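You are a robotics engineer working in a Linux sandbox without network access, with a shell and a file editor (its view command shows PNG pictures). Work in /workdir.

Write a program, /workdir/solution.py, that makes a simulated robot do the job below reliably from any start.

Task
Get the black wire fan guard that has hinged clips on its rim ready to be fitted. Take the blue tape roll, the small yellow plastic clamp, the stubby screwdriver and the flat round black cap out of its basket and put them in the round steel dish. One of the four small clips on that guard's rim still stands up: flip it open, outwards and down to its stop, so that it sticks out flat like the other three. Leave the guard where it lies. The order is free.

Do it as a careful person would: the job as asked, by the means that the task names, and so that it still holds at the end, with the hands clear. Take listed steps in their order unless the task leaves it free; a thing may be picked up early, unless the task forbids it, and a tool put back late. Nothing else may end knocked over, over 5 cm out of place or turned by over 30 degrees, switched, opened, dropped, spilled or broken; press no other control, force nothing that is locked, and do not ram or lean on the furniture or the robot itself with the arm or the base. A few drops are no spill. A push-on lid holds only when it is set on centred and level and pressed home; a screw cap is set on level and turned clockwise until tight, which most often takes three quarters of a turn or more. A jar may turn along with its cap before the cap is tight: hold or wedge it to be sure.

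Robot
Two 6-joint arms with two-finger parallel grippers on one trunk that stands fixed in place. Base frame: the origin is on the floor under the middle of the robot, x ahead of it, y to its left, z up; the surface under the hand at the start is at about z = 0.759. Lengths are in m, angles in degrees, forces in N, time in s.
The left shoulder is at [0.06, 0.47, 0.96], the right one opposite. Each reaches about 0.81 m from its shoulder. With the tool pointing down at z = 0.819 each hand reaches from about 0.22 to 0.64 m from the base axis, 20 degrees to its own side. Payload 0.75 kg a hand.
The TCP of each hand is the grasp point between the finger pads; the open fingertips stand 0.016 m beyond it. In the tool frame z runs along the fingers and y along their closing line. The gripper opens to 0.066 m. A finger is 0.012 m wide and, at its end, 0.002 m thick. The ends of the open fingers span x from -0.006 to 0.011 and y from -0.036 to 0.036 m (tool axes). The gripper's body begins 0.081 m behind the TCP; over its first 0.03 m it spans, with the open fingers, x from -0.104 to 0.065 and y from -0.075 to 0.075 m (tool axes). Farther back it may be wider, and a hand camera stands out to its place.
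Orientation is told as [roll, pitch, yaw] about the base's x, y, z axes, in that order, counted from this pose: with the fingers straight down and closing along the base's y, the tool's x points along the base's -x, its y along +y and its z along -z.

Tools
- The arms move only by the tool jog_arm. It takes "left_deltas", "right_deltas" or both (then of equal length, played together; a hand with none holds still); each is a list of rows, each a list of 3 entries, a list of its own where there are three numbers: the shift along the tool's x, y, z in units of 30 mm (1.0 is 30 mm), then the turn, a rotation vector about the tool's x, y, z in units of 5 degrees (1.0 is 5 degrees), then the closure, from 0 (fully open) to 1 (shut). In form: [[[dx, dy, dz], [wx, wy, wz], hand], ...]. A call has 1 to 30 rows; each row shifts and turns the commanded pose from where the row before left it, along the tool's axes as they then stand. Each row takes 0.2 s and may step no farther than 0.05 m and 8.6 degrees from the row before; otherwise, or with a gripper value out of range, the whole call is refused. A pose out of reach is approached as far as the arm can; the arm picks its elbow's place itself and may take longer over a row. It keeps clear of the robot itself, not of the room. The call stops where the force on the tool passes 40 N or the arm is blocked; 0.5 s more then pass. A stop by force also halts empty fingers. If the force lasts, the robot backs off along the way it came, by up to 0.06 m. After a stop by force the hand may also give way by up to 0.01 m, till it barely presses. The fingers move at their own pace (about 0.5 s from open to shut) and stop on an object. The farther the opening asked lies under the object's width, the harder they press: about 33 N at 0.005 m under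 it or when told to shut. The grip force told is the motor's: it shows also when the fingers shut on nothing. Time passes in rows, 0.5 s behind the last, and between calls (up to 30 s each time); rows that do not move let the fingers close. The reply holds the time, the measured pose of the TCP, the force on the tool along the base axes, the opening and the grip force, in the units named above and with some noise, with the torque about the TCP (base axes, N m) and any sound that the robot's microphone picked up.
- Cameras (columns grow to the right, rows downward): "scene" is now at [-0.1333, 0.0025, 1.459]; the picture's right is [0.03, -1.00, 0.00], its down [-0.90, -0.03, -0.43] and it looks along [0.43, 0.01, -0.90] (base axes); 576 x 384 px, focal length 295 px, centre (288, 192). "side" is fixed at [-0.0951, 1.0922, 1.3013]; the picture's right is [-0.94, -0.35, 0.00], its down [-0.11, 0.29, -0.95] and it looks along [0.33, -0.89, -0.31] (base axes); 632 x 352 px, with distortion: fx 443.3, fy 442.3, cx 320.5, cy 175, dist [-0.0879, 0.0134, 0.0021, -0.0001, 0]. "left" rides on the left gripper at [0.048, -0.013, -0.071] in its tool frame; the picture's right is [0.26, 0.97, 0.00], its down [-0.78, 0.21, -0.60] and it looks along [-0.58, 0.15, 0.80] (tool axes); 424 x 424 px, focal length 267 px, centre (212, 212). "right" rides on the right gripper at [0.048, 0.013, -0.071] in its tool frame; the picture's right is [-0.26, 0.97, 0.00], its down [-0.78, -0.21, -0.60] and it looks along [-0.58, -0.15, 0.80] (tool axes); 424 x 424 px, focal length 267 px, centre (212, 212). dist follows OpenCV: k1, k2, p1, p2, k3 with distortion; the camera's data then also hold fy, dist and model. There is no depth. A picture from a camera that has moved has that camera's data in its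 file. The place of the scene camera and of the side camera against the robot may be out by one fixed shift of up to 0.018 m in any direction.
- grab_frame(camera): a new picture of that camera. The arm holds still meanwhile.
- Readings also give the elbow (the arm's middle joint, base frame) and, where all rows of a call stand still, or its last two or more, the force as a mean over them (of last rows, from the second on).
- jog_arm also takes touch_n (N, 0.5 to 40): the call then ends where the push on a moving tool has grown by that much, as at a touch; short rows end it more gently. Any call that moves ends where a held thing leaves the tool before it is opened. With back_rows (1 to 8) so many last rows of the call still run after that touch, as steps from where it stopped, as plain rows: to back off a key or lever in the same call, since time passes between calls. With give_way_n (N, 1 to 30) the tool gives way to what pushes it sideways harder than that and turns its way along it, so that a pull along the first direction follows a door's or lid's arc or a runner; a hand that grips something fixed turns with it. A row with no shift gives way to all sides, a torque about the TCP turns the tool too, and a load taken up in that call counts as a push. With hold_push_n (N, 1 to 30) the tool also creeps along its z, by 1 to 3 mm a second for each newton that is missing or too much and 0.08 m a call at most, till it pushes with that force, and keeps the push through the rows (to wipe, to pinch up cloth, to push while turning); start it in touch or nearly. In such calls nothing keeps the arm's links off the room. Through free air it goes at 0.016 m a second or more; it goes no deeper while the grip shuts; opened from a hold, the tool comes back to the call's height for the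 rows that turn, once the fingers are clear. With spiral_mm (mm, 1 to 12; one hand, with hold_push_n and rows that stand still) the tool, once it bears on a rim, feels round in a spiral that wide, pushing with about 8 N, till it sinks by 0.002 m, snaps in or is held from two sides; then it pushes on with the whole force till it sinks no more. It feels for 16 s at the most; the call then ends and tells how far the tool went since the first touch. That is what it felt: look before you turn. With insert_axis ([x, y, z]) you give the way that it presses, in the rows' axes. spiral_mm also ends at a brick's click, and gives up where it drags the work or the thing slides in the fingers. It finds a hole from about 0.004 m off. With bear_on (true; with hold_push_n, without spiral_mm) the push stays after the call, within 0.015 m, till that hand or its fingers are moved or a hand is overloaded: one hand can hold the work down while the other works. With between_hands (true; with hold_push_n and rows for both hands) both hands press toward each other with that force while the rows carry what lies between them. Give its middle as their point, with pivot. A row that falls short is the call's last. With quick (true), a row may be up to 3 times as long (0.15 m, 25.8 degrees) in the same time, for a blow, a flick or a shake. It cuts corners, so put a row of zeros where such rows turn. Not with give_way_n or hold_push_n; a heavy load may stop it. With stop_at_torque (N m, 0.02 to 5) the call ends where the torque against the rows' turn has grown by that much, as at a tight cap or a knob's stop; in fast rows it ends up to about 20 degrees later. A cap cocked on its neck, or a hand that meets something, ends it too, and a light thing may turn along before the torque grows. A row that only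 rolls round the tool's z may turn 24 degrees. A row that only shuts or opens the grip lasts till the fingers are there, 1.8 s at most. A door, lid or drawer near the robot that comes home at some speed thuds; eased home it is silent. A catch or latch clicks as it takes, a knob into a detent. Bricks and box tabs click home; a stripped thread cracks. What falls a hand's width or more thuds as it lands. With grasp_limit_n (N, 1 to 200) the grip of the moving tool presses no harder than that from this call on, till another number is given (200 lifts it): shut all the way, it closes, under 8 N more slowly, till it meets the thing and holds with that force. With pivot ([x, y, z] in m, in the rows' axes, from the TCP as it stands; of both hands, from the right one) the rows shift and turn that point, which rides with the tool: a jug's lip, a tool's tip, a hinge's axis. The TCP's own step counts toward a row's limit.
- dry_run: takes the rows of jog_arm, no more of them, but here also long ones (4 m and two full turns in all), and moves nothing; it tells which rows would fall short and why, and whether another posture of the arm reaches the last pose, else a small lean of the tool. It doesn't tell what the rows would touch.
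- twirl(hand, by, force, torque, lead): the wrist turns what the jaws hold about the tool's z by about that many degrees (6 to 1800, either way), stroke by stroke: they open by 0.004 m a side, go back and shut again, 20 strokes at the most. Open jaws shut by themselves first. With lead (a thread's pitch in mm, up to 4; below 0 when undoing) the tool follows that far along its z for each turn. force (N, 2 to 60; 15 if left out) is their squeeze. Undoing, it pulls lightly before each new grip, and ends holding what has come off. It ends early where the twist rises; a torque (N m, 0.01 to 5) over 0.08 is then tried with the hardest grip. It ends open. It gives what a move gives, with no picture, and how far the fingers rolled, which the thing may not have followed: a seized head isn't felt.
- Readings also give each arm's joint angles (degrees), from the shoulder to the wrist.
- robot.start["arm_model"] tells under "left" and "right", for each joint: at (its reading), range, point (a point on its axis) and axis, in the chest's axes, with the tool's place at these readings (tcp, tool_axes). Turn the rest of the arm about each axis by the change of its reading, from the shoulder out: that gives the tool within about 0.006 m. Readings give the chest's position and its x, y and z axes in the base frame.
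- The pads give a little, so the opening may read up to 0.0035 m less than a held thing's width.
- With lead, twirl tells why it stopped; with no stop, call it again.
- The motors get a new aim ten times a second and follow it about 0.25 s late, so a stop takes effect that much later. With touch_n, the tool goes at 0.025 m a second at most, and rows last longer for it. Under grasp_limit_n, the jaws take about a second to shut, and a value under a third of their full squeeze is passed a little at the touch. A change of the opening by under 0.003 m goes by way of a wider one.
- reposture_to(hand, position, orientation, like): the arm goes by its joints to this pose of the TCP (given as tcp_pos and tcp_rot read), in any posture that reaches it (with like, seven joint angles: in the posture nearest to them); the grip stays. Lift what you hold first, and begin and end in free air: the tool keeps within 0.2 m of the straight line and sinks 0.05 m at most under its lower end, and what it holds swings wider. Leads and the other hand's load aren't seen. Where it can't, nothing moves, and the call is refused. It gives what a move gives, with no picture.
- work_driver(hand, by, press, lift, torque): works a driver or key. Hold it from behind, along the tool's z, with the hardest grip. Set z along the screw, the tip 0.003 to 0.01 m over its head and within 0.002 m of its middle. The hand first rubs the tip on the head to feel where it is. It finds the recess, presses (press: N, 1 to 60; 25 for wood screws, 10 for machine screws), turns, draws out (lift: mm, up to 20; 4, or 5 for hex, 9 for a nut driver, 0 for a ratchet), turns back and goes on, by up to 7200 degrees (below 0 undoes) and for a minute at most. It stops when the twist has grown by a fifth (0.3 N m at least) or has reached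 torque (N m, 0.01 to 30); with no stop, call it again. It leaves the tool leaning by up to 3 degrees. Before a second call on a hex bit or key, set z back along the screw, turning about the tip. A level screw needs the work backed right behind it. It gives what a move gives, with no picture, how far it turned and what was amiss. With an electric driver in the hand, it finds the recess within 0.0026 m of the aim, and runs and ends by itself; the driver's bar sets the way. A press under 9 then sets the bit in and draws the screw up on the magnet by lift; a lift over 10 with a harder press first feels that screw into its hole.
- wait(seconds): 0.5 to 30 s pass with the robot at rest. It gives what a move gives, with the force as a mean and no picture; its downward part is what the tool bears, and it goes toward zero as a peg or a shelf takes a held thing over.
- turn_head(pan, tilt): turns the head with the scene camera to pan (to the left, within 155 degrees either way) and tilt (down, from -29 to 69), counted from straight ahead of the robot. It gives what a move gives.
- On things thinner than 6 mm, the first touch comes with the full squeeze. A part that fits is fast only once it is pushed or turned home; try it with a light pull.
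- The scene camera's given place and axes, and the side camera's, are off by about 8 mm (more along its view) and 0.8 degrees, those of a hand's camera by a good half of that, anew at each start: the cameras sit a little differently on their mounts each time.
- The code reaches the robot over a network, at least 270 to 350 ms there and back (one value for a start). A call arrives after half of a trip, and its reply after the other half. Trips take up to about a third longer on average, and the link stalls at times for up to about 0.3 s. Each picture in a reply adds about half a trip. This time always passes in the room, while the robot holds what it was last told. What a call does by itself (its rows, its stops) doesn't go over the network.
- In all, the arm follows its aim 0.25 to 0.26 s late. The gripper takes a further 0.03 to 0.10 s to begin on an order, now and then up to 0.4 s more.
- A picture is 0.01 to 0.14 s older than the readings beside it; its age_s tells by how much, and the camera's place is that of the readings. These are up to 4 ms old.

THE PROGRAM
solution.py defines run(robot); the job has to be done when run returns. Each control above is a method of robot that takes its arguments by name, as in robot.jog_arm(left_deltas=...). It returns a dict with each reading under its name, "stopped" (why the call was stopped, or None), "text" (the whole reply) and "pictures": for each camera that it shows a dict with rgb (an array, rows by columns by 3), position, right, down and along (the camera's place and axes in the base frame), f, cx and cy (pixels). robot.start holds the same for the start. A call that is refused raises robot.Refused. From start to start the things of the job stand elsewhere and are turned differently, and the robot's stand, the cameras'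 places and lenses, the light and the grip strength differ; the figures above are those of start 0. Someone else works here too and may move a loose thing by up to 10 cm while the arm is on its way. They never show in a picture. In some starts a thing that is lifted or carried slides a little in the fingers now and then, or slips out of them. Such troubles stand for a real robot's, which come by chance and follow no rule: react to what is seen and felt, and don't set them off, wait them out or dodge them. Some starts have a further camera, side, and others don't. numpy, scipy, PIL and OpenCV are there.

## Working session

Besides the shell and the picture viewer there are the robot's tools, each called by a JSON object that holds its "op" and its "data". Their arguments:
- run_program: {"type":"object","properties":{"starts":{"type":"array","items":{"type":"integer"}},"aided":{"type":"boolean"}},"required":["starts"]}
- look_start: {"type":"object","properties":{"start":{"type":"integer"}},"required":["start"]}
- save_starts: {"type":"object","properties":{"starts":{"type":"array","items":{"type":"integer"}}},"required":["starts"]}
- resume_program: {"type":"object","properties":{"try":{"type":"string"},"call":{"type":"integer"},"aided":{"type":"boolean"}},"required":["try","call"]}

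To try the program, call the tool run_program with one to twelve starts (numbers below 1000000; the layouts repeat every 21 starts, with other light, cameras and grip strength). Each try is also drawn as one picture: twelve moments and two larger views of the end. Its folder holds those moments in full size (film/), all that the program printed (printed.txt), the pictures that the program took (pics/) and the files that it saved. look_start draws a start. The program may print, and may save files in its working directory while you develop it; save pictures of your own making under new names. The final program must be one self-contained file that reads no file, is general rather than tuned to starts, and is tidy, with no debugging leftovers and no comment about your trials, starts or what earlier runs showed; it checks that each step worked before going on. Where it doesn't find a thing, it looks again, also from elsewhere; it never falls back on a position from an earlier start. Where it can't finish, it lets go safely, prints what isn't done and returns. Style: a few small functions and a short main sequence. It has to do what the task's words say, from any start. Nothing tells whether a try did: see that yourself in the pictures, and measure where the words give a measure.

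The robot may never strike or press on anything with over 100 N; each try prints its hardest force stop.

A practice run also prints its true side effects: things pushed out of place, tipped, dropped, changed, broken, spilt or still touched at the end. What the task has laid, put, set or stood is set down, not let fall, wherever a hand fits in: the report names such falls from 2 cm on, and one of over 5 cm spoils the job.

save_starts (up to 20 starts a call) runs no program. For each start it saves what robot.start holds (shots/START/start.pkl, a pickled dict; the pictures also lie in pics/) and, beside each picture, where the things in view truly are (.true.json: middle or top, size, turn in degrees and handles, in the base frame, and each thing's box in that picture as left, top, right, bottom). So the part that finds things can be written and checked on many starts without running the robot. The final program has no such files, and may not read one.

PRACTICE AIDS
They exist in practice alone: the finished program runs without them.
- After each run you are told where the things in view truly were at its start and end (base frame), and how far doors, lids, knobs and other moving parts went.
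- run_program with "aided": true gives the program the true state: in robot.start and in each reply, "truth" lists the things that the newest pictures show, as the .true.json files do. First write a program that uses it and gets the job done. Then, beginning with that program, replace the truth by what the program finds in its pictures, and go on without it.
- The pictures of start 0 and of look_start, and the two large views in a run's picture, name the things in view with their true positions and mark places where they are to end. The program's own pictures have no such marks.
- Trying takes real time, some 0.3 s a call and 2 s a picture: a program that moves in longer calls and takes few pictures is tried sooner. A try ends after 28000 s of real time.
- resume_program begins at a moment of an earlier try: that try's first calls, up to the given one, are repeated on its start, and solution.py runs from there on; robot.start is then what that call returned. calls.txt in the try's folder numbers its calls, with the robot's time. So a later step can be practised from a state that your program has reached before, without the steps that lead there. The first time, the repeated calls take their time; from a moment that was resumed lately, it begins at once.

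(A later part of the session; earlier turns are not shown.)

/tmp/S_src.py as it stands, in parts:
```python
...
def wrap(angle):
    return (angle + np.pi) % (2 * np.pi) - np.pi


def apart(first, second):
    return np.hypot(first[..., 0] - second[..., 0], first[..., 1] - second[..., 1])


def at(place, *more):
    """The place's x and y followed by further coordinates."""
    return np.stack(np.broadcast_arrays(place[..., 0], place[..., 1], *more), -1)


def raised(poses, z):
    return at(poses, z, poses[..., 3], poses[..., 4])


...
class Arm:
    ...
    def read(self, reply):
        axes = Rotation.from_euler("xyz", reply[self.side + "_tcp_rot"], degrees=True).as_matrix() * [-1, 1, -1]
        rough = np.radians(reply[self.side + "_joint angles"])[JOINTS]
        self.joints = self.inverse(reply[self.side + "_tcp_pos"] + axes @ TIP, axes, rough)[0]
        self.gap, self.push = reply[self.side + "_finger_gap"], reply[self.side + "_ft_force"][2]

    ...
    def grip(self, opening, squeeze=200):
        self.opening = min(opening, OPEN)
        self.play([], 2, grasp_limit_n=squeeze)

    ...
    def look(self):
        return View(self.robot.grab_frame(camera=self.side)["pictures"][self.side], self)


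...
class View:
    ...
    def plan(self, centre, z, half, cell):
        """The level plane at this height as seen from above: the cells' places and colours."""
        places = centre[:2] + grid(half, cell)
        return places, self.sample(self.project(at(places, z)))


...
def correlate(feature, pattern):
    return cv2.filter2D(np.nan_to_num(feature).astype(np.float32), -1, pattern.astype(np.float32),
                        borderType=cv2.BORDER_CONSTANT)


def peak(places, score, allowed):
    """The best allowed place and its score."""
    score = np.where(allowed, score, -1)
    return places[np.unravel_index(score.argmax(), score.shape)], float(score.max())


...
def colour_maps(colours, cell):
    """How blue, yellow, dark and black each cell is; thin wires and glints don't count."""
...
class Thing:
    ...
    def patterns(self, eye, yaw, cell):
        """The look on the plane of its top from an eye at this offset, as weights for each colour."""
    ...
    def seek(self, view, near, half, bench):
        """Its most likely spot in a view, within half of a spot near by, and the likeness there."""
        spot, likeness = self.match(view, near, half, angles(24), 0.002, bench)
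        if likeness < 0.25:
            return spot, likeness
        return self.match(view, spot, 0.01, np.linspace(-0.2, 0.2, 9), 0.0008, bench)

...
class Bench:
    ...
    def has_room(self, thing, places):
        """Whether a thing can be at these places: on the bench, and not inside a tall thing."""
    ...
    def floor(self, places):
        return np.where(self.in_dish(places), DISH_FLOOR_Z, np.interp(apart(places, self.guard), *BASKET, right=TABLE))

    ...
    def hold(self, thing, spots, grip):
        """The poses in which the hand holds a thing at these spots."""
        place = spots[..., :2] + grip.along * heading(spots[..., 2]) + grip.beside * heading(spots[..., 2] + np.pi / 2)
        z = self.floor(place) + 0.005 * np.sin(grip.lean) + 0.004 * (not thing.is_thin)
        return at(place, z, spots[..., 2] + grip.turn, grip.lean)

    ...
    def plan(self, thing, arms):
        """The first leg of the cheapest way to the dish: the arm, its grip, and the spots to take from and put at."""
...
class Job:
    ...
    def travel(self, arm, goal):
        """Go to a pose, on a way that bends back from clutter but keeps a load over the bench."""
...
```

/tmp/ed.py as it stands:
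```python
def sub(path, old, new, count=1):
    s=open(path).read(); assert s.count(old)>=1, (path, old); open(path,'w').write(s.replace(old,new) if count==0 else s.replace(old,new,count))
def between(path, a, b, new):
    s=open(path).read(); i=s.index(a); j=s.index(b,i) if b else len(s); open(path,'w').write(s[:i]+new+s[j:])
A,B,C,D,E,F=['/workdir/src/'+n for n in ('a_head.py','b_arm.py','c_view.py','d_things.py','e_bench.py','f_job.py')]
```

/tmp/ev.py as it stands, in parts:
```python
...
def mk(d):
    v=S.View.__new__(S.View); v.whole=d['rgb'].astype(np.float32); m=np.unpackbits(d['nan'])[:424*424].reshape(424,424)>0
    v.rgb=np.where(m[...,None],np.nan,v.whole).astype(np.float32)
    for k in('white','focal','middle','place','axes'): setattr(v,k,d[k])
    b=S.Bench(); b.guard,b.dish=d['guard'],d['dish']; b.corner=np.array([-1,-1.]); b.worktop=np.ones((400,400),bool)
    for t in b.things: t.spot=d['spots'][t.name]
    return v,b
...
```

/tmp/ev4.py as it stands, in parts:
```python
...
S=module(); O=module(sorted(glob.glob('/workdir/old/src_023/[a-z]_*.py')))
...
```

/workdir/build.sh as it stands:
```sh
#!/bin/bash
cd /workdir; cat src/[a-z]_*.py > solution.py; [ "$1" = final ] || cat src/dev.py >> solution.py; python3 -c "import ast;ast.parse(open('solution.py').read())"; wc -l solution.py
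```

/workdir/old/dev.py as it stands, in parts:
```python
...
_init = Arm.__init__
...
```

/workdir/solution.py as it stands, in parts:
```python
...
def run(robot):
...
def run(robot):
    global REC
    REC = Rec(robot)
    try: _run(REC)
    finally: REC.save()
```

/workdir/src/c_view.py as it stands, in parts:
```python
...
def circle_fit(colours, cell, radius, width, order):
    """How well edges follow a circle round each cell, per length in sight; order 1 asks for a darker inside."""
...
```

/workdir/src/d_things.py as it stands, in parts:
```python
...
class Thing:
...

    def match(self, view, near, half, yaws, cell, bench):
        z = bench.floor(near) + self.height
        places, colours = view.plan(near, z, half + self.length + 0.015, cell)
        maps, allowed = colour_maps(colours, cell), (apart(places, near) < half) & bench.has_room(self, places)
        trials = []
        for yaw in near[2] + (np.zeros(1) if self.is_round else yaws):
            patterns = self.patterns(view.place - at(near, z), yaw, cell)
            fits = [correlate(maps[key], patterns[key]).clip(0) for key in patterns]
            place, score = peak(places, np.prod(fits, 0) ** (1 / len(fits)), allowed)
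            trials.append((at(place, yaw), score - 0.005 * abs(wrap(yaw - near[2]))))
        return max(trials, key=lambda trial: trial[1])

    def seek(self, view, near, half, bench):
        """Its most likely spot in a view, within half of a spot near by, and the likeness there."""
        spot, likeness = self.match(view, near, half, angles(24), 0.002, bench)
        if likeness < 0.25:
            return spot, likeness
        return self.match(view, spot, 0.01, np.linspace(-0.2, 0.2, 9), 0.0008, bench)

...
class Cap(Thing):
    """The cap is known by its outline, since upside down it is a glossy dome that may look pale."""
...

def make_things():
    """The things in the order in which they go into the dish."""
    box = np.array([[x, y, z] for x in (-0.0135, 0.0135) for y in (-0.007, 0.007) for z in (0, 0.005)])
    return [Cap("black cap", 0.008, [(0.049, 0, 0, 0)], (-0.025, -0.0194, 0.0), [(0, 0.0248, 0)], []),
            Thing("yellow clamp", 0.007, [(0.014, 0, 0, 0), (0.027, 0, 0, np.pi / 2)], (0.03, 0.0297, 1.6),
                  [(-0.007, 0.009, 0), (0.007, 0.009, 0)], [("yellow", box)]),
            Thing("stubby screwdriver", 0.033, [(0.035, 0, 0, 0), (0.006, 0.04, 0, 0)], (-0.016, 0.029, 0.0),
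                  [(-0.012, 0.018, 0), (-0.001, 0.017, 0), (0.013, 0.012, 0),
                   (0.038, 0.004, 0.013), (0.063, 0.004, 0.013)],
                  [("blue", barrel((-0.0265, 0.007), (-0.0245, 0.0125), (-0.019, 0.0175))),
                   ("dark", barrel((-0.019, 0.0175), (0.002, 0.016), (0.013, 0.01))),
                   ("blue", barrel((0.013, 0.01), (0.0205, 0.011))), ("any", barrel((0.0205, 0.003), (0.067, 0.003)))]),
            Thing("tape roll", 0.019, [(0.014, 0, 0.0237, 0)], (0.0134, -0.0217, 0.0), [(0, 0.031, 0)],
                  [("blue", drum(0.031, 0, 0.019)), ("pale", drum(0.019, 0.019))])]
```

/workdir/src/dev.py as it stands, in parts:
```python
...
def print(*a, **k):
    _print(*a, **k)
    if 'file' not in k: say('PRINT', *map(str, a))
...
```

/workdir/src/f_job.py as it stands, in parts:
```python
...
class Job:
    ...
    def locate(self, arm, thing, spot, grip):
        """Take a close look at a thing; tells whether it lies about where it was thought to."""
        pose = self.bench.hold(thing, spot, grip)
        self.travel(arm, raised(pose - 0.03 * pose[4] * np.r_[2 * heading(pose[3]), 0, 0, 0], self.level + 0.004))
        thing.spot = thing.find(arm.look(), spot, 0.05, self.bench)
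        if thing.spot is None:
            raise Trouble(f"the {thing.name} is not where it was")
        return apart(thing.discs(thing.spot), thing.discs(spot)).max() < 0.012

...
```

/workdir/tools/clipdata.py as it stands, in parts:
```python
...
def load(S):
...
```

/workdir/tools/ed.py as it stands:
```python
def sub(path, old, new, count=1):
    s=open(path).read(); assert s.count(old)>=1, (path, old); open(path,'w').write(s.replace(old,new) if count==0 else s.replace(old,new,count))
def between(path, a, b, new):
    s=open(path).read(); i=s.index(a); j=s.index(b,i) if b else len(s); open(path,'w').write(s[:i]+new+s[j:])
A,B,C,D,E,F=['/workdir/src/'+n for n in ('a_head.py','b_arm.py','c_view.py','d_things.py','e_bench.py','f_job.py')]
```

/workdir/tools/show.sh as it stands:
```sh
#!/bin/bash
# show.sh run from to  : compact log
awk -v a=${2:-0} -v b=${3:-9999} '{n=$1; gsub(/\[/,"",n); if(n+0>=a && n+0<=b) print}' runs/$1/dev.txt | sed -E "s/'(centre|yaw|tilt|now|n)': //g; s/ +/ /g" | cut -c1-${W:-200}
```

```bash
cd /workdir && export OMP_NUM_THREADS=1 && python3 - <<'E'
exec(open('/workdir/tools/ed.py').read())
between(D,'    def match(self, view, near, half, yaws, cell, bench):\n        z =','    def seek(','''    def fits(self, colours, eye, yaws, cell):
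        """For each yaw, how well the colours round each cell agree with its look."""
        maps = colour_maps(colours, cell)
        for yaw in yaws:
            fits = [correlate(maps[key], pattern).clip(0) for key, pattern in self.patterns(eye, yaw, cell).items()]
            yield np.prod(fits, 0) ** (1 / len(fits))

    def match(self, view, near, half, turns, cell, bench):
        z, yaws = bench.floor(near) + self.height, near[2] + (np.zeros(1) if self.is_round else turns)
        places, colours = view.plan(near, z, half + self.length + 0.015, cell)
        allowed, trials = (apart(places, near) < half) & bench.has_room(self, places), []
        for yaw, fit in zip(yaws, self.fits(colours, view.place - at(near, z), yaws, cell)):
            place, score = peak(places, fit, allowed)
            trials.append((at(place, yaw), score - 0.005 * abs(wrap(yaw - near[2]))))
        return max(trials, key=lambda trial: trial[1])

''')
between(D,'''    def match(self, view, near, half, yaws, cell, bench):
        places''','def make_things','''    def fits(self, colours, eye, yaws, cell):
        yield sum(circle_fit(colours, cell, self.length, cell, order)[0] for order in (1, 2)) / 2


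''')
sub(F,"pose = self.bench.hold(thing, spot, grip)\n        self.travel(arm, raised(pose - 0.03","pose = self.bench.hold(thing, spot, grip._replace(along=0))\n        self.travel(arm, raised(pose - 0.03")
E
python3 /tmp/ev4.py 0 > /tmp/o1 & (sleep 2; python3 /tmp/ev4.py 1 > /tmp/o2); wait; cat /tmp/o1 /tmp/o2 | sort
cat > /tmp/ev5.py <<'E'
import sys; sys.path.insert(0,'/tmp')
from ev import *
R=[]
for i,d in enumerate(D):
    v,b=mk(d); cap=b.things[0]; near,half=d['near'],d['half']
    p,s=cap.seek(v,near,half,b)
    up=d['run']=='023_start109' and d['n']>66 and S.apart(p,np.array([0.30,-0.033]))<0.02
    R.append((i,d['run'],d['n'],half,d['like'],s,s,S.apart(p,d['spot']),p,up))
H=lambda L,k:np.histogram([r[k] for r in L],np.arange(0,1.05,0.1))[0]
for half in (0.05,0.064,0.16):
    T=[r for r in R if r[3]==half and r[4]>0.48]; F=[r for r in R if r[3]==half and r[4]<=0.48 and not r[9]]; U=[r for r in R if r[3]==half and r[9]]
    print(half,'true',H(T,6),'diff mm',np.percentile([r[7]*1e3 for r in T],[50,90,100]).round(1),'\n   other',H(F,6),[(r[1][9:],r[2],round(r[6],2)) for r in F if r[6]>0.38])
    print('   up',[(r[2],round(r[6],2)) for r in U])
E
python3 /tmp/ev5.py
```

```text
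015_start16  r0.70/4 r0.70/5 l0.83/3 l0.85/3  over 0.77/2 loc 0.83 0.61 d [0. 0.] err new 7.1 old 7.1
015_start18  r0.67/4 r0.69/2 l0.80/3 l0.73/1  over 0.18/13 loc 0.72 0.65 d [-0.8  4. ] err new 4.4 old 1.3
015_start20  r0.59/10 r0.57/11 l0.82/9 l0.79/7  over 0.72/5 loc 0.81 0.63 d [ 0.  -0.8] err new 5.5 old 5.2
015_start4  r0.61/12 r0.63/9 l0.82/20 l0.53/15  over 0.77/9 loc 0.74 0.74 d [0. 0.] err new 8.1 old 8.1
015_start43  r0.71/4 r0.72/5 l0.80/1 l0.82/2  over 0.71/6 loc 0.83 0.76 d [ 0.  -0.4] err new 0.3 old 0.3
015_start45  r0.64/3 r0.71/3 l0.81/1 l0.62/2  over 0.83/2 loc 0.76 0.68 d [ 0.  -0.8] err new 2.8 old 3.0
015_start49  r0.65/2 r0.71/1 l0.80/7 l0.61/4  over 0.77/1 loc 0.83 0.79 d [0.  0.4] err new 4.9 old 4.7
015_start52  r0.60/8 r0.57/6 l0.79/3 l0.84/3  over 0.70/1 loc 0.83 0.66 d [1.2 0. ] err new 1.0 old 1.7
015_start55  r0.59/7 r0.63/5 l0.85/2 l0.48/3  over 0.74/4 loc 0.86 0.80 d [0. 0.] err new 2.0 old 2.0
015_start57  r0.66/2 r0.67/5 l0.81/10 l0.83/10  over 0.74/3 loc 0.79 0.79 d [ 0.  -0.4] err new 3.7 old 3.4
015_start6  r0.86/7 r0.92/7  over 0.73/3 loc 0.78 0.63 d [1.2 0. ] err new 5.2 old 4.0
015_start9  r0.59/3 r0.69/4 l0.81/4 l0.84/3  over 0.81/2 loc 0.82 0.64 d [0.8 0. ] err new 0.3 old 0.6
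021_start100  r0.57/4 r0.64/5 l0.82/1 l0.72/2  over 0.72/3 loc 0.80 0.68 d [0. 0.]
021_start101  r0.67/9 r0.66/8 l0.81/11 l0.81/9  over 0.79/6 loc 0.78 0.74 d [ 0.  -0.4]
021_start102  r0.62/3 r0.75/2 l0.81/3 l0.79/2  over 0.15/10 loc 0.68 0.63 d [-3.2  2. ]
021_start103  r0.62/7 r0.70/7 l0.78/6 l0.40/4  over 0.68/4 loc 0.82 0.73 d [0.8 0. ]
021_start104  r0.52/9 r0.61/9 l0.82/7 l0.83/5  over 0.74/4 loc 0.79 0.68 d [ 0.8 -0.8]
021_start105  r0.71/1 r0.71/5 l0.81/5 l0.56/4  over 0.77/1 loc 0.86 0.79 d [0. 0.]
021_start106  r0.61/2 r0.73/3 l0.81/6 l0.76/4  over 0.69/5 loc 0.72 0.81 d [0. 0.]
021_start107  r0.60/0 r0.65/2 l0.78/6 l0.74/2  over 0.72/3 loc 0.77 0.67 d [ 0.8 -0.8]
021_start108  r0.66/4 r0.62/5 l0.82/1 l0.37/64  over 0.74/4 loc 0.79 0.68 d [ 0.  -0.8]
021_start109  r0.62/12 r0.62/10 l0.77/13 l0.76/7  over 0.71/8 loc 0.69 0.69 d [0.8 5.2]
021_start110  r0.64/6 r0.74/5 l0.83/2 l0.82/2  over 0.78/1 loc 0.84 0.75 d [ 0.  -0.8]
021_start111  r0.81/3 r0.88/3  over 0.80/3 loc 0.80 0.70 d [ 0.  -0.4]
022_start112  r0.65/4 r0.66/3 l0.80/4 l0.81/5  over 0.79/3 loc 0.85 0.77 d [ 0.  -0.8]
022_start113  r0.70/4 r0.79/3 l0.79/7 l0.63/6  over 0.15/28 loc 0.66 0.65 d [-0.8 -0.8]
022_start114  r0.64/3 r0.64/5 l0.82/1 l0.80/1  over 0.80/3 loc 0.81 0.69 d [0.  0.4]
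022_start115  r0.67/8 r0.66/5 l0.83/4 l0.81/3  over 0.72/3 loc 0.80 0.69 d [ 0.  -0.8]
022_start116  r0.60/5 r0.64/4 l0.79/11 l0.67/8  over 0.68/1 loc 0.80 0.59 d [0. 0.]
022_start117  r0.56/2 r0.59/3 l0.84/5 l0.59/1  over 0.78/3 loc 0.86 0.76 d [ 0.  -0.8]
022_start118  r0.65/10 r0.62/9 l0.83/4 l0.63/6  over 0.75/6 loc 0.86 0.76 d [0.8 0. ]
022_start119  r0.63/3 r0.71/1 l0.82/6 l0.65/4  over 0.71/4 loc 0.81 0.70 d [ 0.8 -0.8]
022_start120  r0.70/2 r0.67/3 l0.81/9 l0.80/9  over 0.66/4 loc 0.77 0.80 d [0.  0.8]
022_start121  r0.66/4 r0.68/4 l0.83/3 l0.67/1  over 0.80/1 loc 0.83 0.64 d [0.  0.8]
022_start122  r0.63/6 r0.60/6 l0.83/9 l0.81/9  over 0.79/6 loc 0.80 0.77 d [0. 0.]
022_start123  r0.66/2 r0.74/2 l0.82/3 l0.84/3  over 0.15/30 loc 0.74 0.64 d [ 1.2 -0.8]
023_start104  r0.50/8 r0.58/11 l0.84/6 l0.85/5  over 0.77/5 loc 0.83 0.65 d [ 0.8 -0.4] err new 4.4 old 3.5
023_start107  r0.60/1 r0.61/3 l0.77/5 l0.76/3  over 0.70/4 loc 0.77 0.67 d [0. 0.] err new 3.6 old 3.6
023_start109  r0.61/12 r0.66/10 l0.76/13 l0.75/8  over 0.71/8 loc 0.77 0.74 d [0.  0.8] err new 12.2 old 12.5
023_start112  r0.61/4 r0.72/3 l0.80/4 l0.76/5  over 0.80/3 loc 0.84 0.78 d [ 0.  -0.4] err new 4.3 old 4.5
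023_start119  r0.62/4 r0.75/4 l0.81/3 l0.69/1  over 0.72/5 loc 0.83 0.69 d [0.8 0. ] err new 4.0 old 3.5
023_start20  r0.46/95 r0.61/10 l0.83/8 l0.85/6  over 0.72/5 loc 0.83 0.62 d [1.2 0. ] err new 5.5 old 4.4
0.05 true [ 0  0  0  0  0  0  3 18 28 41] diff mm [0.8 1.8 5.3] 
   other [0 0 4 5 0 0 0 0 0 0] [('118', 250, np.float64(0.39))]
   up [(80, np.float64(0.78)), (100, np.float64(0.64)), (116, np.float64(0.53)), (249, np.float64(0.68)), (269, np.float64(0.56)), (285, np.float64(0.57)), (338, np.float64(0.71)), (358, np.float64(0.56)), (374, np.float64(0.61))]
0.064 true [  0   0   0   0   0   6   2   0   7 111] diff mm [0.8 2.1 5.7] 
   other [ 4 26 21  4  1  0  0  0  0  0] [('109', 208, np.float64(0.47)), ('109', 330, np.float64(0.38))]
   up []
0.16 true [2 0 0 0 0 1 0 2 2 0] diff mm [  2.9  94.5 152.9] 
   other [ 1 14 32 49  7  5  0  3  0  0] [('118', 101, np.float64(0.39)), ('118', 247, np.float64(0.51)), ('118', 323, np.float64(0.52)), ('109', 102, np.float64(0.44)), ('109', 113, np.float64(0.72)), ('109', 137, np.float64(0.55)), ('109', 254, np.float64(0.38)), ('109', 261, np.float64(0.42)), ('109', 282, np.float64(0.74)), ('109', 294, np.float64(0.41)), ('109', 302, np.float64(0.4)), ('109', 304, np.float64(0.53)), ('109', 343, np.float64(0.4)), ('109', 350, np.float64(0.43)), ('109', 371, np.float64(0.77)), ('109', 383, np.float64(0.47)), ('109', 391, np.float64(0.42)), ('109', 393, np.float64(0.5))]
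   up [(95, np.float64(0.73)), (97, np.float64(0.94)), (104, np.float64(0.76)), (264, np.float64(0.69)), (266, np.float64(0.95)), (273, np.float64(0.71)), (353, np.float64(0.71)), (355, np.float64(0.95)), (362, np.float64(0.72))]
```

```bash
cd /workdir && python3 - <<'E'
exec(open('/workdir/tools/ed.py').read())
sub(D,'Cap("black cap", 0.008,','Cap("black cap", 0.007,')
E
cat tools/mkresume.py; sed -n 55,72p runs/023_start109/calls.txt | cut -c1-150; W=170 tools/show.sh 023_start109 48 67
```

```text
"""mkresume.py run n side flip lean : solution.py that restores the job's state at picture n and runs src/exp5.py"""
import sys,pickle,base64,zlib,glob,numpy as np
run,n,side,flip,lean=sys.argv[1],int(sys.argv[2]),sys.argv[3],float(sys.argv[4]),float(sys.argv[5])
D=pickle.load(open(f'/workdir/runs/{run}/log.pkl','rb'))
e=[e for e in D['log'] if e['n']==n][0]; scene=[x for x in D['log'] if x['n']<n and 'scene' in x['pic']][-1]['pic']['scene']
def plain(x):
    if isinstance(x,dict): return {k:plain(v) for k,v in x.items()}
    if isinstance(x,np.ndarray): return ('np',x.tobytes(),str(x.dtype),x.shape)
    return x
st=dict(start={k:v for k,v in D['start'].items() if k not in('pictures','truth')},scene=scene,extra=e['extra'],dish=e['dish'],spots=e['spots'],side=side,grip=(flip*np.pi,lean))
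src=''.join(open(p).read() for p in sorted(glob.glob('/workdir/src/[a-z]_*.py')))+open('/workdir/src/dev.py').read()
src+=f"\nimport base64,zlib\nSTATE=_pk.loads(zlib.decompress(base64.b64decode({base64.b64encode(zlib.compress(pickle.dumps(plain(st))))!r})))\n"+open('/workdir/src/exp5.py').read()
open('/workdir/solution.py','w').write(src)
55 109.7 s jog_arm
56 110.9 s jog_arm
57 112.3 s jog_arm
58 113.5 s jog_arm
59 115.0 s jog_arm
60 117.2 s jog_arm
61 119.1 s jog_arm
62 120.5 s jog_arm
63 121.9 s jog_arm
64 126.6 s jog_arm
65 127.9 s turn_head
66 128.4 s grab_frame
67 134.1 s jog_arm
68 134.4 s grab_frame
69 137.0 s jog_arm
70 137.3 s grab_frame
71 142.3 s jog_arm
72 142.7 s grab_frame
[48 101s] mv r [0.307 0.016 0.83 1.047 0. ] err [ 1.5 -3.9 -6.8] [-0. -1.1] gap 0.0659 0.1 F (-10.3 -21.3 -0.2) elb 57
[49 101s] seek black cap [0.3075 0.016 7.3304] 0.05 -> ([0.2971 0.0248 7.3304] 0.7812) {[0.305, 0.017, 0.763], -61.0, 0, 49}
[49 101s] PLAN black cap (right (0.049 0 0 3.1416 0.0 0) [ 0.2971 0.0248 10.472 ] [ 0.2903 -0.1604 4.7124])
[50 103s] mv r [0.297 0.025 0.83 1.047 0. ] err [ 1.5 -1.4 -1.7] [-0.1 -0.1] gap 0.0659 0.0 F (-8.9 -20.3 0.2) elb 56
[51 103s] seek black cap [ 0.2971 0.0248 10.472 ] 0.05 -> ([ 0.2963 0.024 10.472 ] 0.7995) {[0.305, 0.017, 0.763], -61.0, 0, 51}
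[52 105s] mv r [ 0.296 0.024 0.795 13.614 0. ] err [-0.1 0.1 0.8] [-0.1 0.2] gap 0.0659 0.1 F (3.0 3.7 4.8) elb 59
[53 107s] mv r [ 0.296 0.024 0.781 13.614 0. ] err [ 0.1 -0.1 -0.7] [0.1 0.1] gap 0.0659 0.1 F (2.5 4.9 4.7) elb 59
[54 108s] mv r [ 0.296 0.024 0.769 13.614 0. ] err [-0.5 -1. -1.6] [ 0.1 -0.3] gap 0.0659 0.1 F (-2.1 -1.6 4.5) elb 59
[55 110s] mv r [ 0.296 0.024 0.763 13.614 0. ] err [-0.3 -1. -1.5] [ 0.1 -0.3] gap 0.0659 0.1 F (-1.9 -2.0 4.9) elb 59
[56 111s] mv r [ 0.296 0.024 0.759 13.614 0. ] err [ 0. -0.3 0.7] [ 0.1 -0.1] gap 0.0659 0.0 F (-0.7 -0.9 8.3) elb 59
[57 112s] mv r [ 0.296 0.024 0.755 13.614 0. ] err [ 0.1 -0.3 4.7] [ 0.1 -0.1] gap 0.0659 0.0 F (-1.4 -3.4 13.0) elb 59
[58 114s] mv r [ 0.296 0.024 0.76 13.614 0. ] err [-0. -0.2 0. ] [-0.1 -0.1] gap 0.0659 0.0 F (5.5 11.4 -4.3) elb 59
[58 114s] lower right 0.7
[59 115s] grip right 0.0 0.0482
[60 117s] mv r [ 0.296 0.024 0.842 1.046 -0.002] err [-0.7 0.2 -3.6] [ 0.3 -0.5] gap 0.0482 22.9 F (0.2 -1.3 -8.6) elb 55
[61 119s] STOPPED stopped in row 6 (right hand): the held thing left the tool; the commanded pose is now the measured one | time_s: 119.1;left_tcp_pos: [0.2779, 0.5202, 0
[61 119s] PRINT Trouble: the right arm stopped: stopped in row 6 (right hand): the held thing left the tool; the commanded pose is now the measured one
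[62 120s] grip right 0.007 0.0061
[63 122s] mv r [ 0.294 -0.058 0.846 1.288 0.006] err [-0.9 0.9 0.1] [-0.1 0.1] gap 0.0061 0.1 F (-2.9 -2.9 -7.2) elb 83
[64 127s] mv r [ 0.28 -0.52 0.979 -0. 0. ] err [-2.9 2.1 -4.5] [ 0. -0.1] gap 0.0659 0.2 F (-8.1 2.5 -6.7) elb 126
[66 128s] dish ([ 0.288 -0.13 ] 0.5818) [ -62. -130.] {[0.29, -0.135, 0.78], -178.0, 0, 66}
[66 128s] clips [345. 255. 139. 65.]
[66 128s] CHART True [0.356 0.236] [ 0.288 -0.13 ] {[0.361, 0.23, 0.784], -1.0, 0, 66} {[0.29, -0.135, 0.78], -178.0, 0, 66}
[67 134s] mv r [0.208 0.04 0.92 0.924 0. ] err [ 3.1 -2.6 -9.9] [-0.5 -0.9] gap 0.0659 0.0 F (-7.1 -23.9 -3.4) elb 54
```

```bash
cd /workdir && cat > tools/mkres.py <<'E'
"""mkres.py run [clip angle deg] : dev solution that can be resumed (adds arm_model); optional pushed clip"""
import sys,pickle,subprocess
subprocess.run(['/workdir/build.sh'])
D=pickle.load(open(f'/workdir/runs/{sys.argv[1]}/log.pkl','rb'))
src=f"\n_MODEL={D['start']['arm_model']!r}\n_run2=run\ndef run(robot):\n    robot.start['arm_model']=_MODEL\n    _run2(robot)\n"
if len(sys.argv)>2: src+=f"def _init(r,s,robot): s.pushed_clip=np.radians({sys.argv[2]}); s.clip_is_open=True\n_hook(Job,'__init__',_init)\n"
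open('/workdir/solution.py','a').write(src)
E
python3 tools/mkres.py 023_start109 255; grep -n "mark" runs/023_start109/dev.txt | head -3 | cut -c1-120
```

```text
1143 solution.py
37:[17 39s]   mark 261.9015 2.2918 0.9871 {'centre': [0.327, 0.099, 0.815], 'now': 0.0, 'n': 17}
44:[23 52s]   mark 260.7269 88.8085 0.9609 {'centre': [0.323, 0.092, 0.798], 'now': 89.7, 'n': 23}
518:[413 911s]   mark 263.0134 89.9544 0.9536 {'centre': [0.329, 0.092, 0.798], 'now': 89.7, 'n': 413}
```

{"op": "resume_program", "data": {"try": "023_start109", "call": 64, "aided": true}}

```text
start 109: the program ran to its end; ended at 370 s after 121 calls; force stops 0; side effects: none; picture: runs/024_start109/film.png
truly, at the start (base frame, m): base cap middle [0.4, 0.18, 0.768], turned -90.0 degrees; steel parts dish middle [0.29, -0.135, 0.78], turned -178.0 degrees; plain yoke clamp middle [0.32, 0.18, 0.767], turned -45.0 degrees; insulating tape middle [0.31, 0.26, 0.773], turned -90.0 degrees; stubby screwdriver middle [0.39, 0.26, 0.779], turned 0.0 degrees; left front guard clip middle [0.327, 0.099, 0.815], turned to 0.0 degrees (shut 0.0, open 90.0); right back guard clip middle [0.418, 0.361, 0.797], turned to 90.0 degrees (shut 0.0, open 90.0); left back guard clip middle [0.251, 0.322, 0.797], turned to 90.0 degrees (shut 0.0, open 90.0); rear fan guard middle [0.36, 0.23, 0.784], turned 0.0 degrees; right front guard clip middle [0.499, 0.195, 0.797], turned to 90.0 degrees (shut 0.0, open 90.0); long self-tapping screw middle [0.629, 0.209, 0.763], turned -154.0 degrees; worn bearing middle [0.727, 0.392, 0.763], turned -90.0 degrees; motor screw middle [0.669, 0.197, 0.763], turned 93.0 degrees; front end shield middle [0.74, 0.301, 0.772], turned -38.0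 degrees; meter switch middle [0.616, -0.31, 0.782], turned to 0.0 degrees (shut 0.0, open 90.0)
truly, at the end (base frame, m): base cap middle [0.318, -0.122, 0.777], turned -8.0 degrees; steel parts dish middle [0.288, -0.128, 0.78], turned -173.0 degrees; plain yoke clamp middle [0.248, -0.142, 0.777], turned -74.0 degrees; insulating tape middle [0.299, -0.15, 0.788], turned -123.0 degrees; stubby screwdriver middle [0.262, -0.109, 0.79], turned -125.0 degrees; left front guard clip middle [0.328, 0.092, 0.798], turned to 89.7 degrees (shut 0.0, open 90.0); left back guard clip middle [0.247, 0.32, 0.797], turned to 90.0 degrees (shut 0.0, open 90.0); right back guard clip middle [0.414, 0.363, 0.797], turned to 90.0 degrees (shut 0.0, open 90.0); fan propeller middle [0.582, -0.601, 0.778], turned -90.0 degrees; rear fan guard middle [0.359, 0.232, 0.784], turned 1.0 degrees; right front guard clip middle [0.499, 0.2, 0.797], turned to 90.0 degrees (shut 0.0, open 90.0); meter switch middle [0.616, -0.31, 0.782], turned to 0.0 degrees (shut 0.0, open 90.0)
truly, parts that move: left front guard clip turns from 0 (shut) to 90 (open) degrees: 0 at the start, 0 to 90 on the way, 89.7 at the end; right back guard clip turns from 0 (shut) to 90 (open) degrees: 90 at the start, 90 to 90 on the way, 90 at the end; left back guard clip turns from 0 (shut) to 90 (open) degrees: 90 at the start, 90 to 90 on the way, 90 at the end; right front guard clip turns from 0 (shut) to 90 (open) degrees: 90 at the start, 90 to 90 on the way, 90 at the end; meter switch turns from 0 (shut) to 90 (open) degrees: 0 at the start, 0 to 0 on the way, 0 at the end
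Done.
```

```bash
cd /workdir && grep -v " mv " runs/024_start109/dev.txt | sed -E "s/'(centre|yaw|tilt|now|n)': //g; s/ +/ /g" | cut -c1-190 | head -70
```

```text
[2 128s] dish ([ 0.288 -0.13 ] 0.5866) [ -62. -130.] {[0.29, -0.135, 0.78], -178.0, 0, 2}
[2 128s] clips [345. 255. 139. 65.]
[2 128s] CHART True [0.356 0.236] [ 0.288 -0.13 ] {[0.361, 0.23, 0.784], -1.0, 0, 2} {[0.29, -0.135, 0.78], -178.0, 0, 2}
[6 137s] rings 453 [-67.6162 -6.9408 -41.1558 -7.042 0.0878]
[6 137s] rings 451 [-0.0369 0.0134 -0.0155 0.0109 0.0043]
[6 137s] rings 451 [52.3336 -6.9252 28.8241 -3.029 0.0929]
[6 137s] rings 451 [ 0.0134 -0.003 0.0045 -0.0024 -0.0009]
[6 137s] rings 452 [-7.6332 -6.9459 -5.1629 -1.0413 0.0865]
[6 137s] rings 451 [-0.0198 0.0175 -0.0085 0.0098 0.0054]
[6 137s] CAL right [ 0.0465 0.0103 -0.0686] [ 2.9993 -0.3969] [-0.0012 0.001 0.0001]
[8 143s] dish ([ 0.286 -0.127] 0.6244) [-2. 3.] {[0.29, -0.135, 0.78], -178.0, 0, 8}
[8 143s] seek black cap [ 0.286 -0.127 0. ] 0.064 -> ([ 0.3356 -0.081 0. ] 0.2076) {[0.3, -0.033, 0.763], 54.0, 180, 8}
[8 143s] seek yellow clamp [ 0.286 -0.127 0. ] 0.064 -> ([ 0.224 -0.141 0. ] 0.0) {[0.32, 0.18, 0.767], -46.0, 3, 8}
[8 143s] seek stubby screwdriver [ 0.286 -0.127 0. ] 0.064 -> ([ 0.23 -0.097 4.7124] 0.0527) {[0.392, 0.259, 0.779], -1.0, 0, 8}
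[8 143s] seek tape roll [ 0.286 -0.127 0. ] 0.064 -> ([ 0.234 -0.125 0. ] 0.0337) {[0.312, 0.261, 0.773], -91.0, 2, 8}
[13 154s] rings 301 [45.5424 62.0567 36.384 -2.3865 2.2837]
[13 154s] rings 298 [ 0.4492 1.1062 0.464 -0.1619 0.0665]
[13 154s] rings 301 [-73.6417 61.9406 -1.4187 -38.1146 2.2707]
[13 154s] rings 298 [-0.362 1.2157 0.2661 -0.4306 0.079 ]
[13 154s] rings 301 [-14.1543 62.181 22.5046 -22.3286 2.2868]
[13 154s] rings 298 [ 0.1466 0.9831 0.344 -0.2199 0.0635]
[13 154s] CAL left [ 0.0491 -0.0075 -0.073 ] [-0.8026 0.1812] [-0.0092 -0.0105 0.0024]
[13 154s] seek tape roll [0.356 0.236 0. ] 0.16 -> ([0.306 0.258 0. ] 0.7839) {[0.312, 0.261, 0.773], -91.0, 2, 13}
[13 154s] seek stubby screwdriver [0.356 0.236 0. ] 0.16 -> ([0.3676 0.264 0.1118] 0.8115) {[0.392, 0.259, 0.779], -1.0, 0, 13}
[13 154s] seek yellow clamp [0.356 0.236 0. ] 0.16 -> ([0.322 0.1804 5.5478] 0.8407) {[0.32, 0.18, 0.767], -46.0, 3, 13}
[13 154s] seek black cap [0.356 0.236 0. ] 0.16 -> ([0.4336 0.3192 0. ] 0.3035) {[0.3, -0.033, 0.763], 54.0, 180, 13}
[15 161s] seek black cap [0.4336 0.3192 0. ] 0.05 -> ([0.4396 0.3152 0. ] 0.2466) {[0.3, -0.033, 0.763], 54.0, 180, 15}
[15 161s] seek black cap [0.356 0.236 0. ] 0.16 -> ([0.2924 0.3312 0. ] 0.2432) {[0.3, -0.033, 0.763], 54.0, 180, 15}
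[15 161s] seek black cap [0.321 0.0545 0. ] 0.38 -> ([ 0.295 -0.0275 0. ] 0.9063) {[0.3, -0.033, 0.763], 54.0, 180, 15}
[18 169s] seek black cap [ 0.295 -0.0275 0. ] 0.05 -> ([ 0.2926 -0.0243 0. ] 0.7691) {[0.3, -0.033, 0.763], 54.0, 180, 18}
[18 169s] PLAN black cap (right (0.049 0 0 0.0 0.0 0) [ 0.2926 -0.0243 1.5708] [ 0.3152 -0.1147 6.8068])
[20 172s] seek black cap [ 0.2926 -0.0243 1.5708] 0.05 -> ([ 0.2926 -0.0243 1.5708] 0.8509) {[0.3, -0.033, 0.763], 54.0, 180, 20}
[27 182s] lower right 0.9
[28 184s] grip right 0.0 0.0482
[31 189s] dish ([ 0.281 -0.127] 0.41) [-5. 0.] {[0.29, -0.135, 0.78], -178.0, 0, 31}
[38 200s] lower right 0.6
[39 201s] grip right 0.0552 0.0554
[42 205s] dish ([ 0.286 -0.127] 0.6235) [5. 0.] {[0.29, -0.135, 0.78], -178.0, 0, 42}
[42 205s] seek black cap [ 0.286 -0.127 0. ] 0.064 -> ([ 0.312 -0.1162 0. ] 0.9529) {[0.317, -0.124, 0.777], -6.0, 180, 42}
[42 205s] PLAN yellow clamp (left (0.014 0 0 0.0 0.4 0) [0.322 0.1804 5.5478] [ 0.2493 -0.1479 5.0034])
[45 215s] seek yellow clamp [0.322 0.1804 5.5478] 0.05 -> ([0.314 0.174 5.4978] 0.8629) {[0.32, 0.18, 0.767], -46.0, 3, 45}
[52 226s] lower left -0.3
[53 227s] grip left 0.0 0.013
[56 232s] dish ([ 0.281 -0.131] 0.5085) [-5. -4.] {[0.29, -0.135, 0.78], -178.0, 0, 56}
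[63 243s] lower left 4.2
[64 245s] grip left 0.02 0.0198
[68 257s] dish ([ 0.285 -0.127] 0.6371) [4. 4.] {[0.289, -0.135, 0.78], -177.0, 0, 68}
[68 257s] seek black cap [ 0.285 -0.127 0. ] 0.064 -> ([ 0.311 -0.117 0. ] 0.9559) {[0.315, -0.123, 0.777], -6.0, 180, 68}
[68 257s] seek yellow clamp [ 0.285 -0.127 0. ] 0.064 -> ([ 0.245 -0.1382 1.7208] 0.6575) {[0.248, -0.145, 0.776], -78.0, 0, 68}
[68 257s] PLAN stubby screwdriver (left (0.035 0 0 0.0 0.4 0) [0.3676 0.264 0.1118] [ 0.2679 -0.1016 4.1888])
[71 265s] seek stubby screwdriver [0.3676 0.264 0.1118] 0.05 -> ([0.3696 0.258 0.1118] 0.8203) {[0.389, 0.262, 0.779], 2.0, 0, 71}
[76 273s] lower left -0.1
[77 275s] grip left 0.0 0.032
[80 283s] dish ([ 0.282 -0.127] 0.4011) [-3. 0.] {[0.289, -0.135, 0.78], -177.0, 0, 80}
[89 297s] lower left 4.0
[90 298s] grip left 0.0387 0.0378
[94 310s] dish ([ 0.284 -0.12 ] 0.6213) [2. 7.] {[0.288, -0.128, 0.78], -173.0, 0, 94}
[94 310s] seek stubby screwdriver [ 0.284 -0.12 0. ] 0.064 -> ([ 0.27 -0.0864 4.1388] 0.7306) {[0.262, -0.109, 0.79], -125.0, 2, 94}
[94 310s] PLAN tape roll (left (0.014 0 0.0237 0.0 0.4 0) [0.306 0.258 5.7596] [ 0.2961 -0.1425 5.236 ])
[97 318s] seek tape roll [0.306 0.258 5.7596] 0.05 -> ([0.304 0.2512 5.7596] 0.8192) {[0.309, 0.26, 0.773], -88.0, 2, 97}
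[102 326s] lower left 1.1
[103 327s] grip left 0.0 0.0151
[106 334s] dish ([ 0.282 -0.135] 0.4384) [ -2. -15.] {[0.288, -0.128, 0.78], -173.0, 0, 106}
[112 344s] lower left 19.0
[113 345s] grip left 0.0203 0.0205
[117 357s] dish ([ 0.284 -0.12 ] 0.6227) [ 2. 15.] {[0.288, -0.128, 0.78], -173.0, 0, 117}
[117 357s] seek stubby screwdriver [ 0.284 -0.12 0. ] 0.064 -> ([ 0.27 -0.0872 4.1388] 0.6861) {[0.262, -0.109, 0.79], -125.0, 2, 117}
[117 357s] seek tape roll [ 0.284 -0.12 0. ] 0.064 -> ([ 0.298 -0.14 0. ] 0.7488) {[0.299, -0.15, 0.788], -123.0, 11, 117}
[120 366s] rings 110 [ 18.9736 -18.5123 12.2599 7.8024 -1.4774]
[120 366s] mark 263.2506 89.9544 0.97 {[0.328, 0.092, 0.798], 89.7, 120}
```

View /workdir/runs/024_start109/film.png

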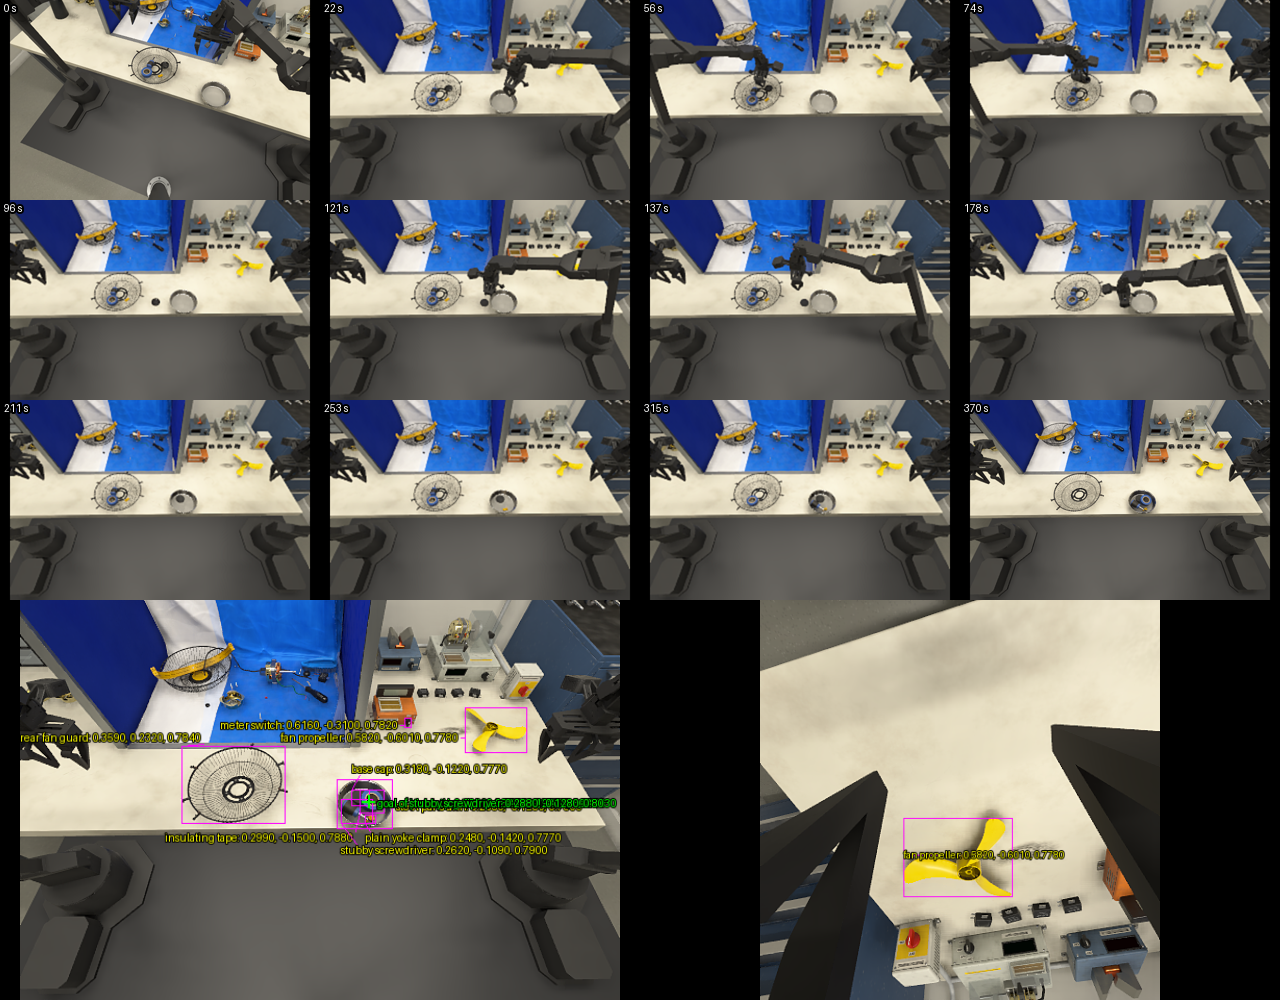

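```bash
cd /workdir && ./build.sh && cat >> solution.py <<'E'

_mk = make_things
def make_things():
    T=_mk()
    for t in T:
        if len(t.grips)>6: t.grips=[g._replace(cost=10 - g.cost*10/6) for g in t.grips]
    return T
E
```

```text
1143 solution.py
```

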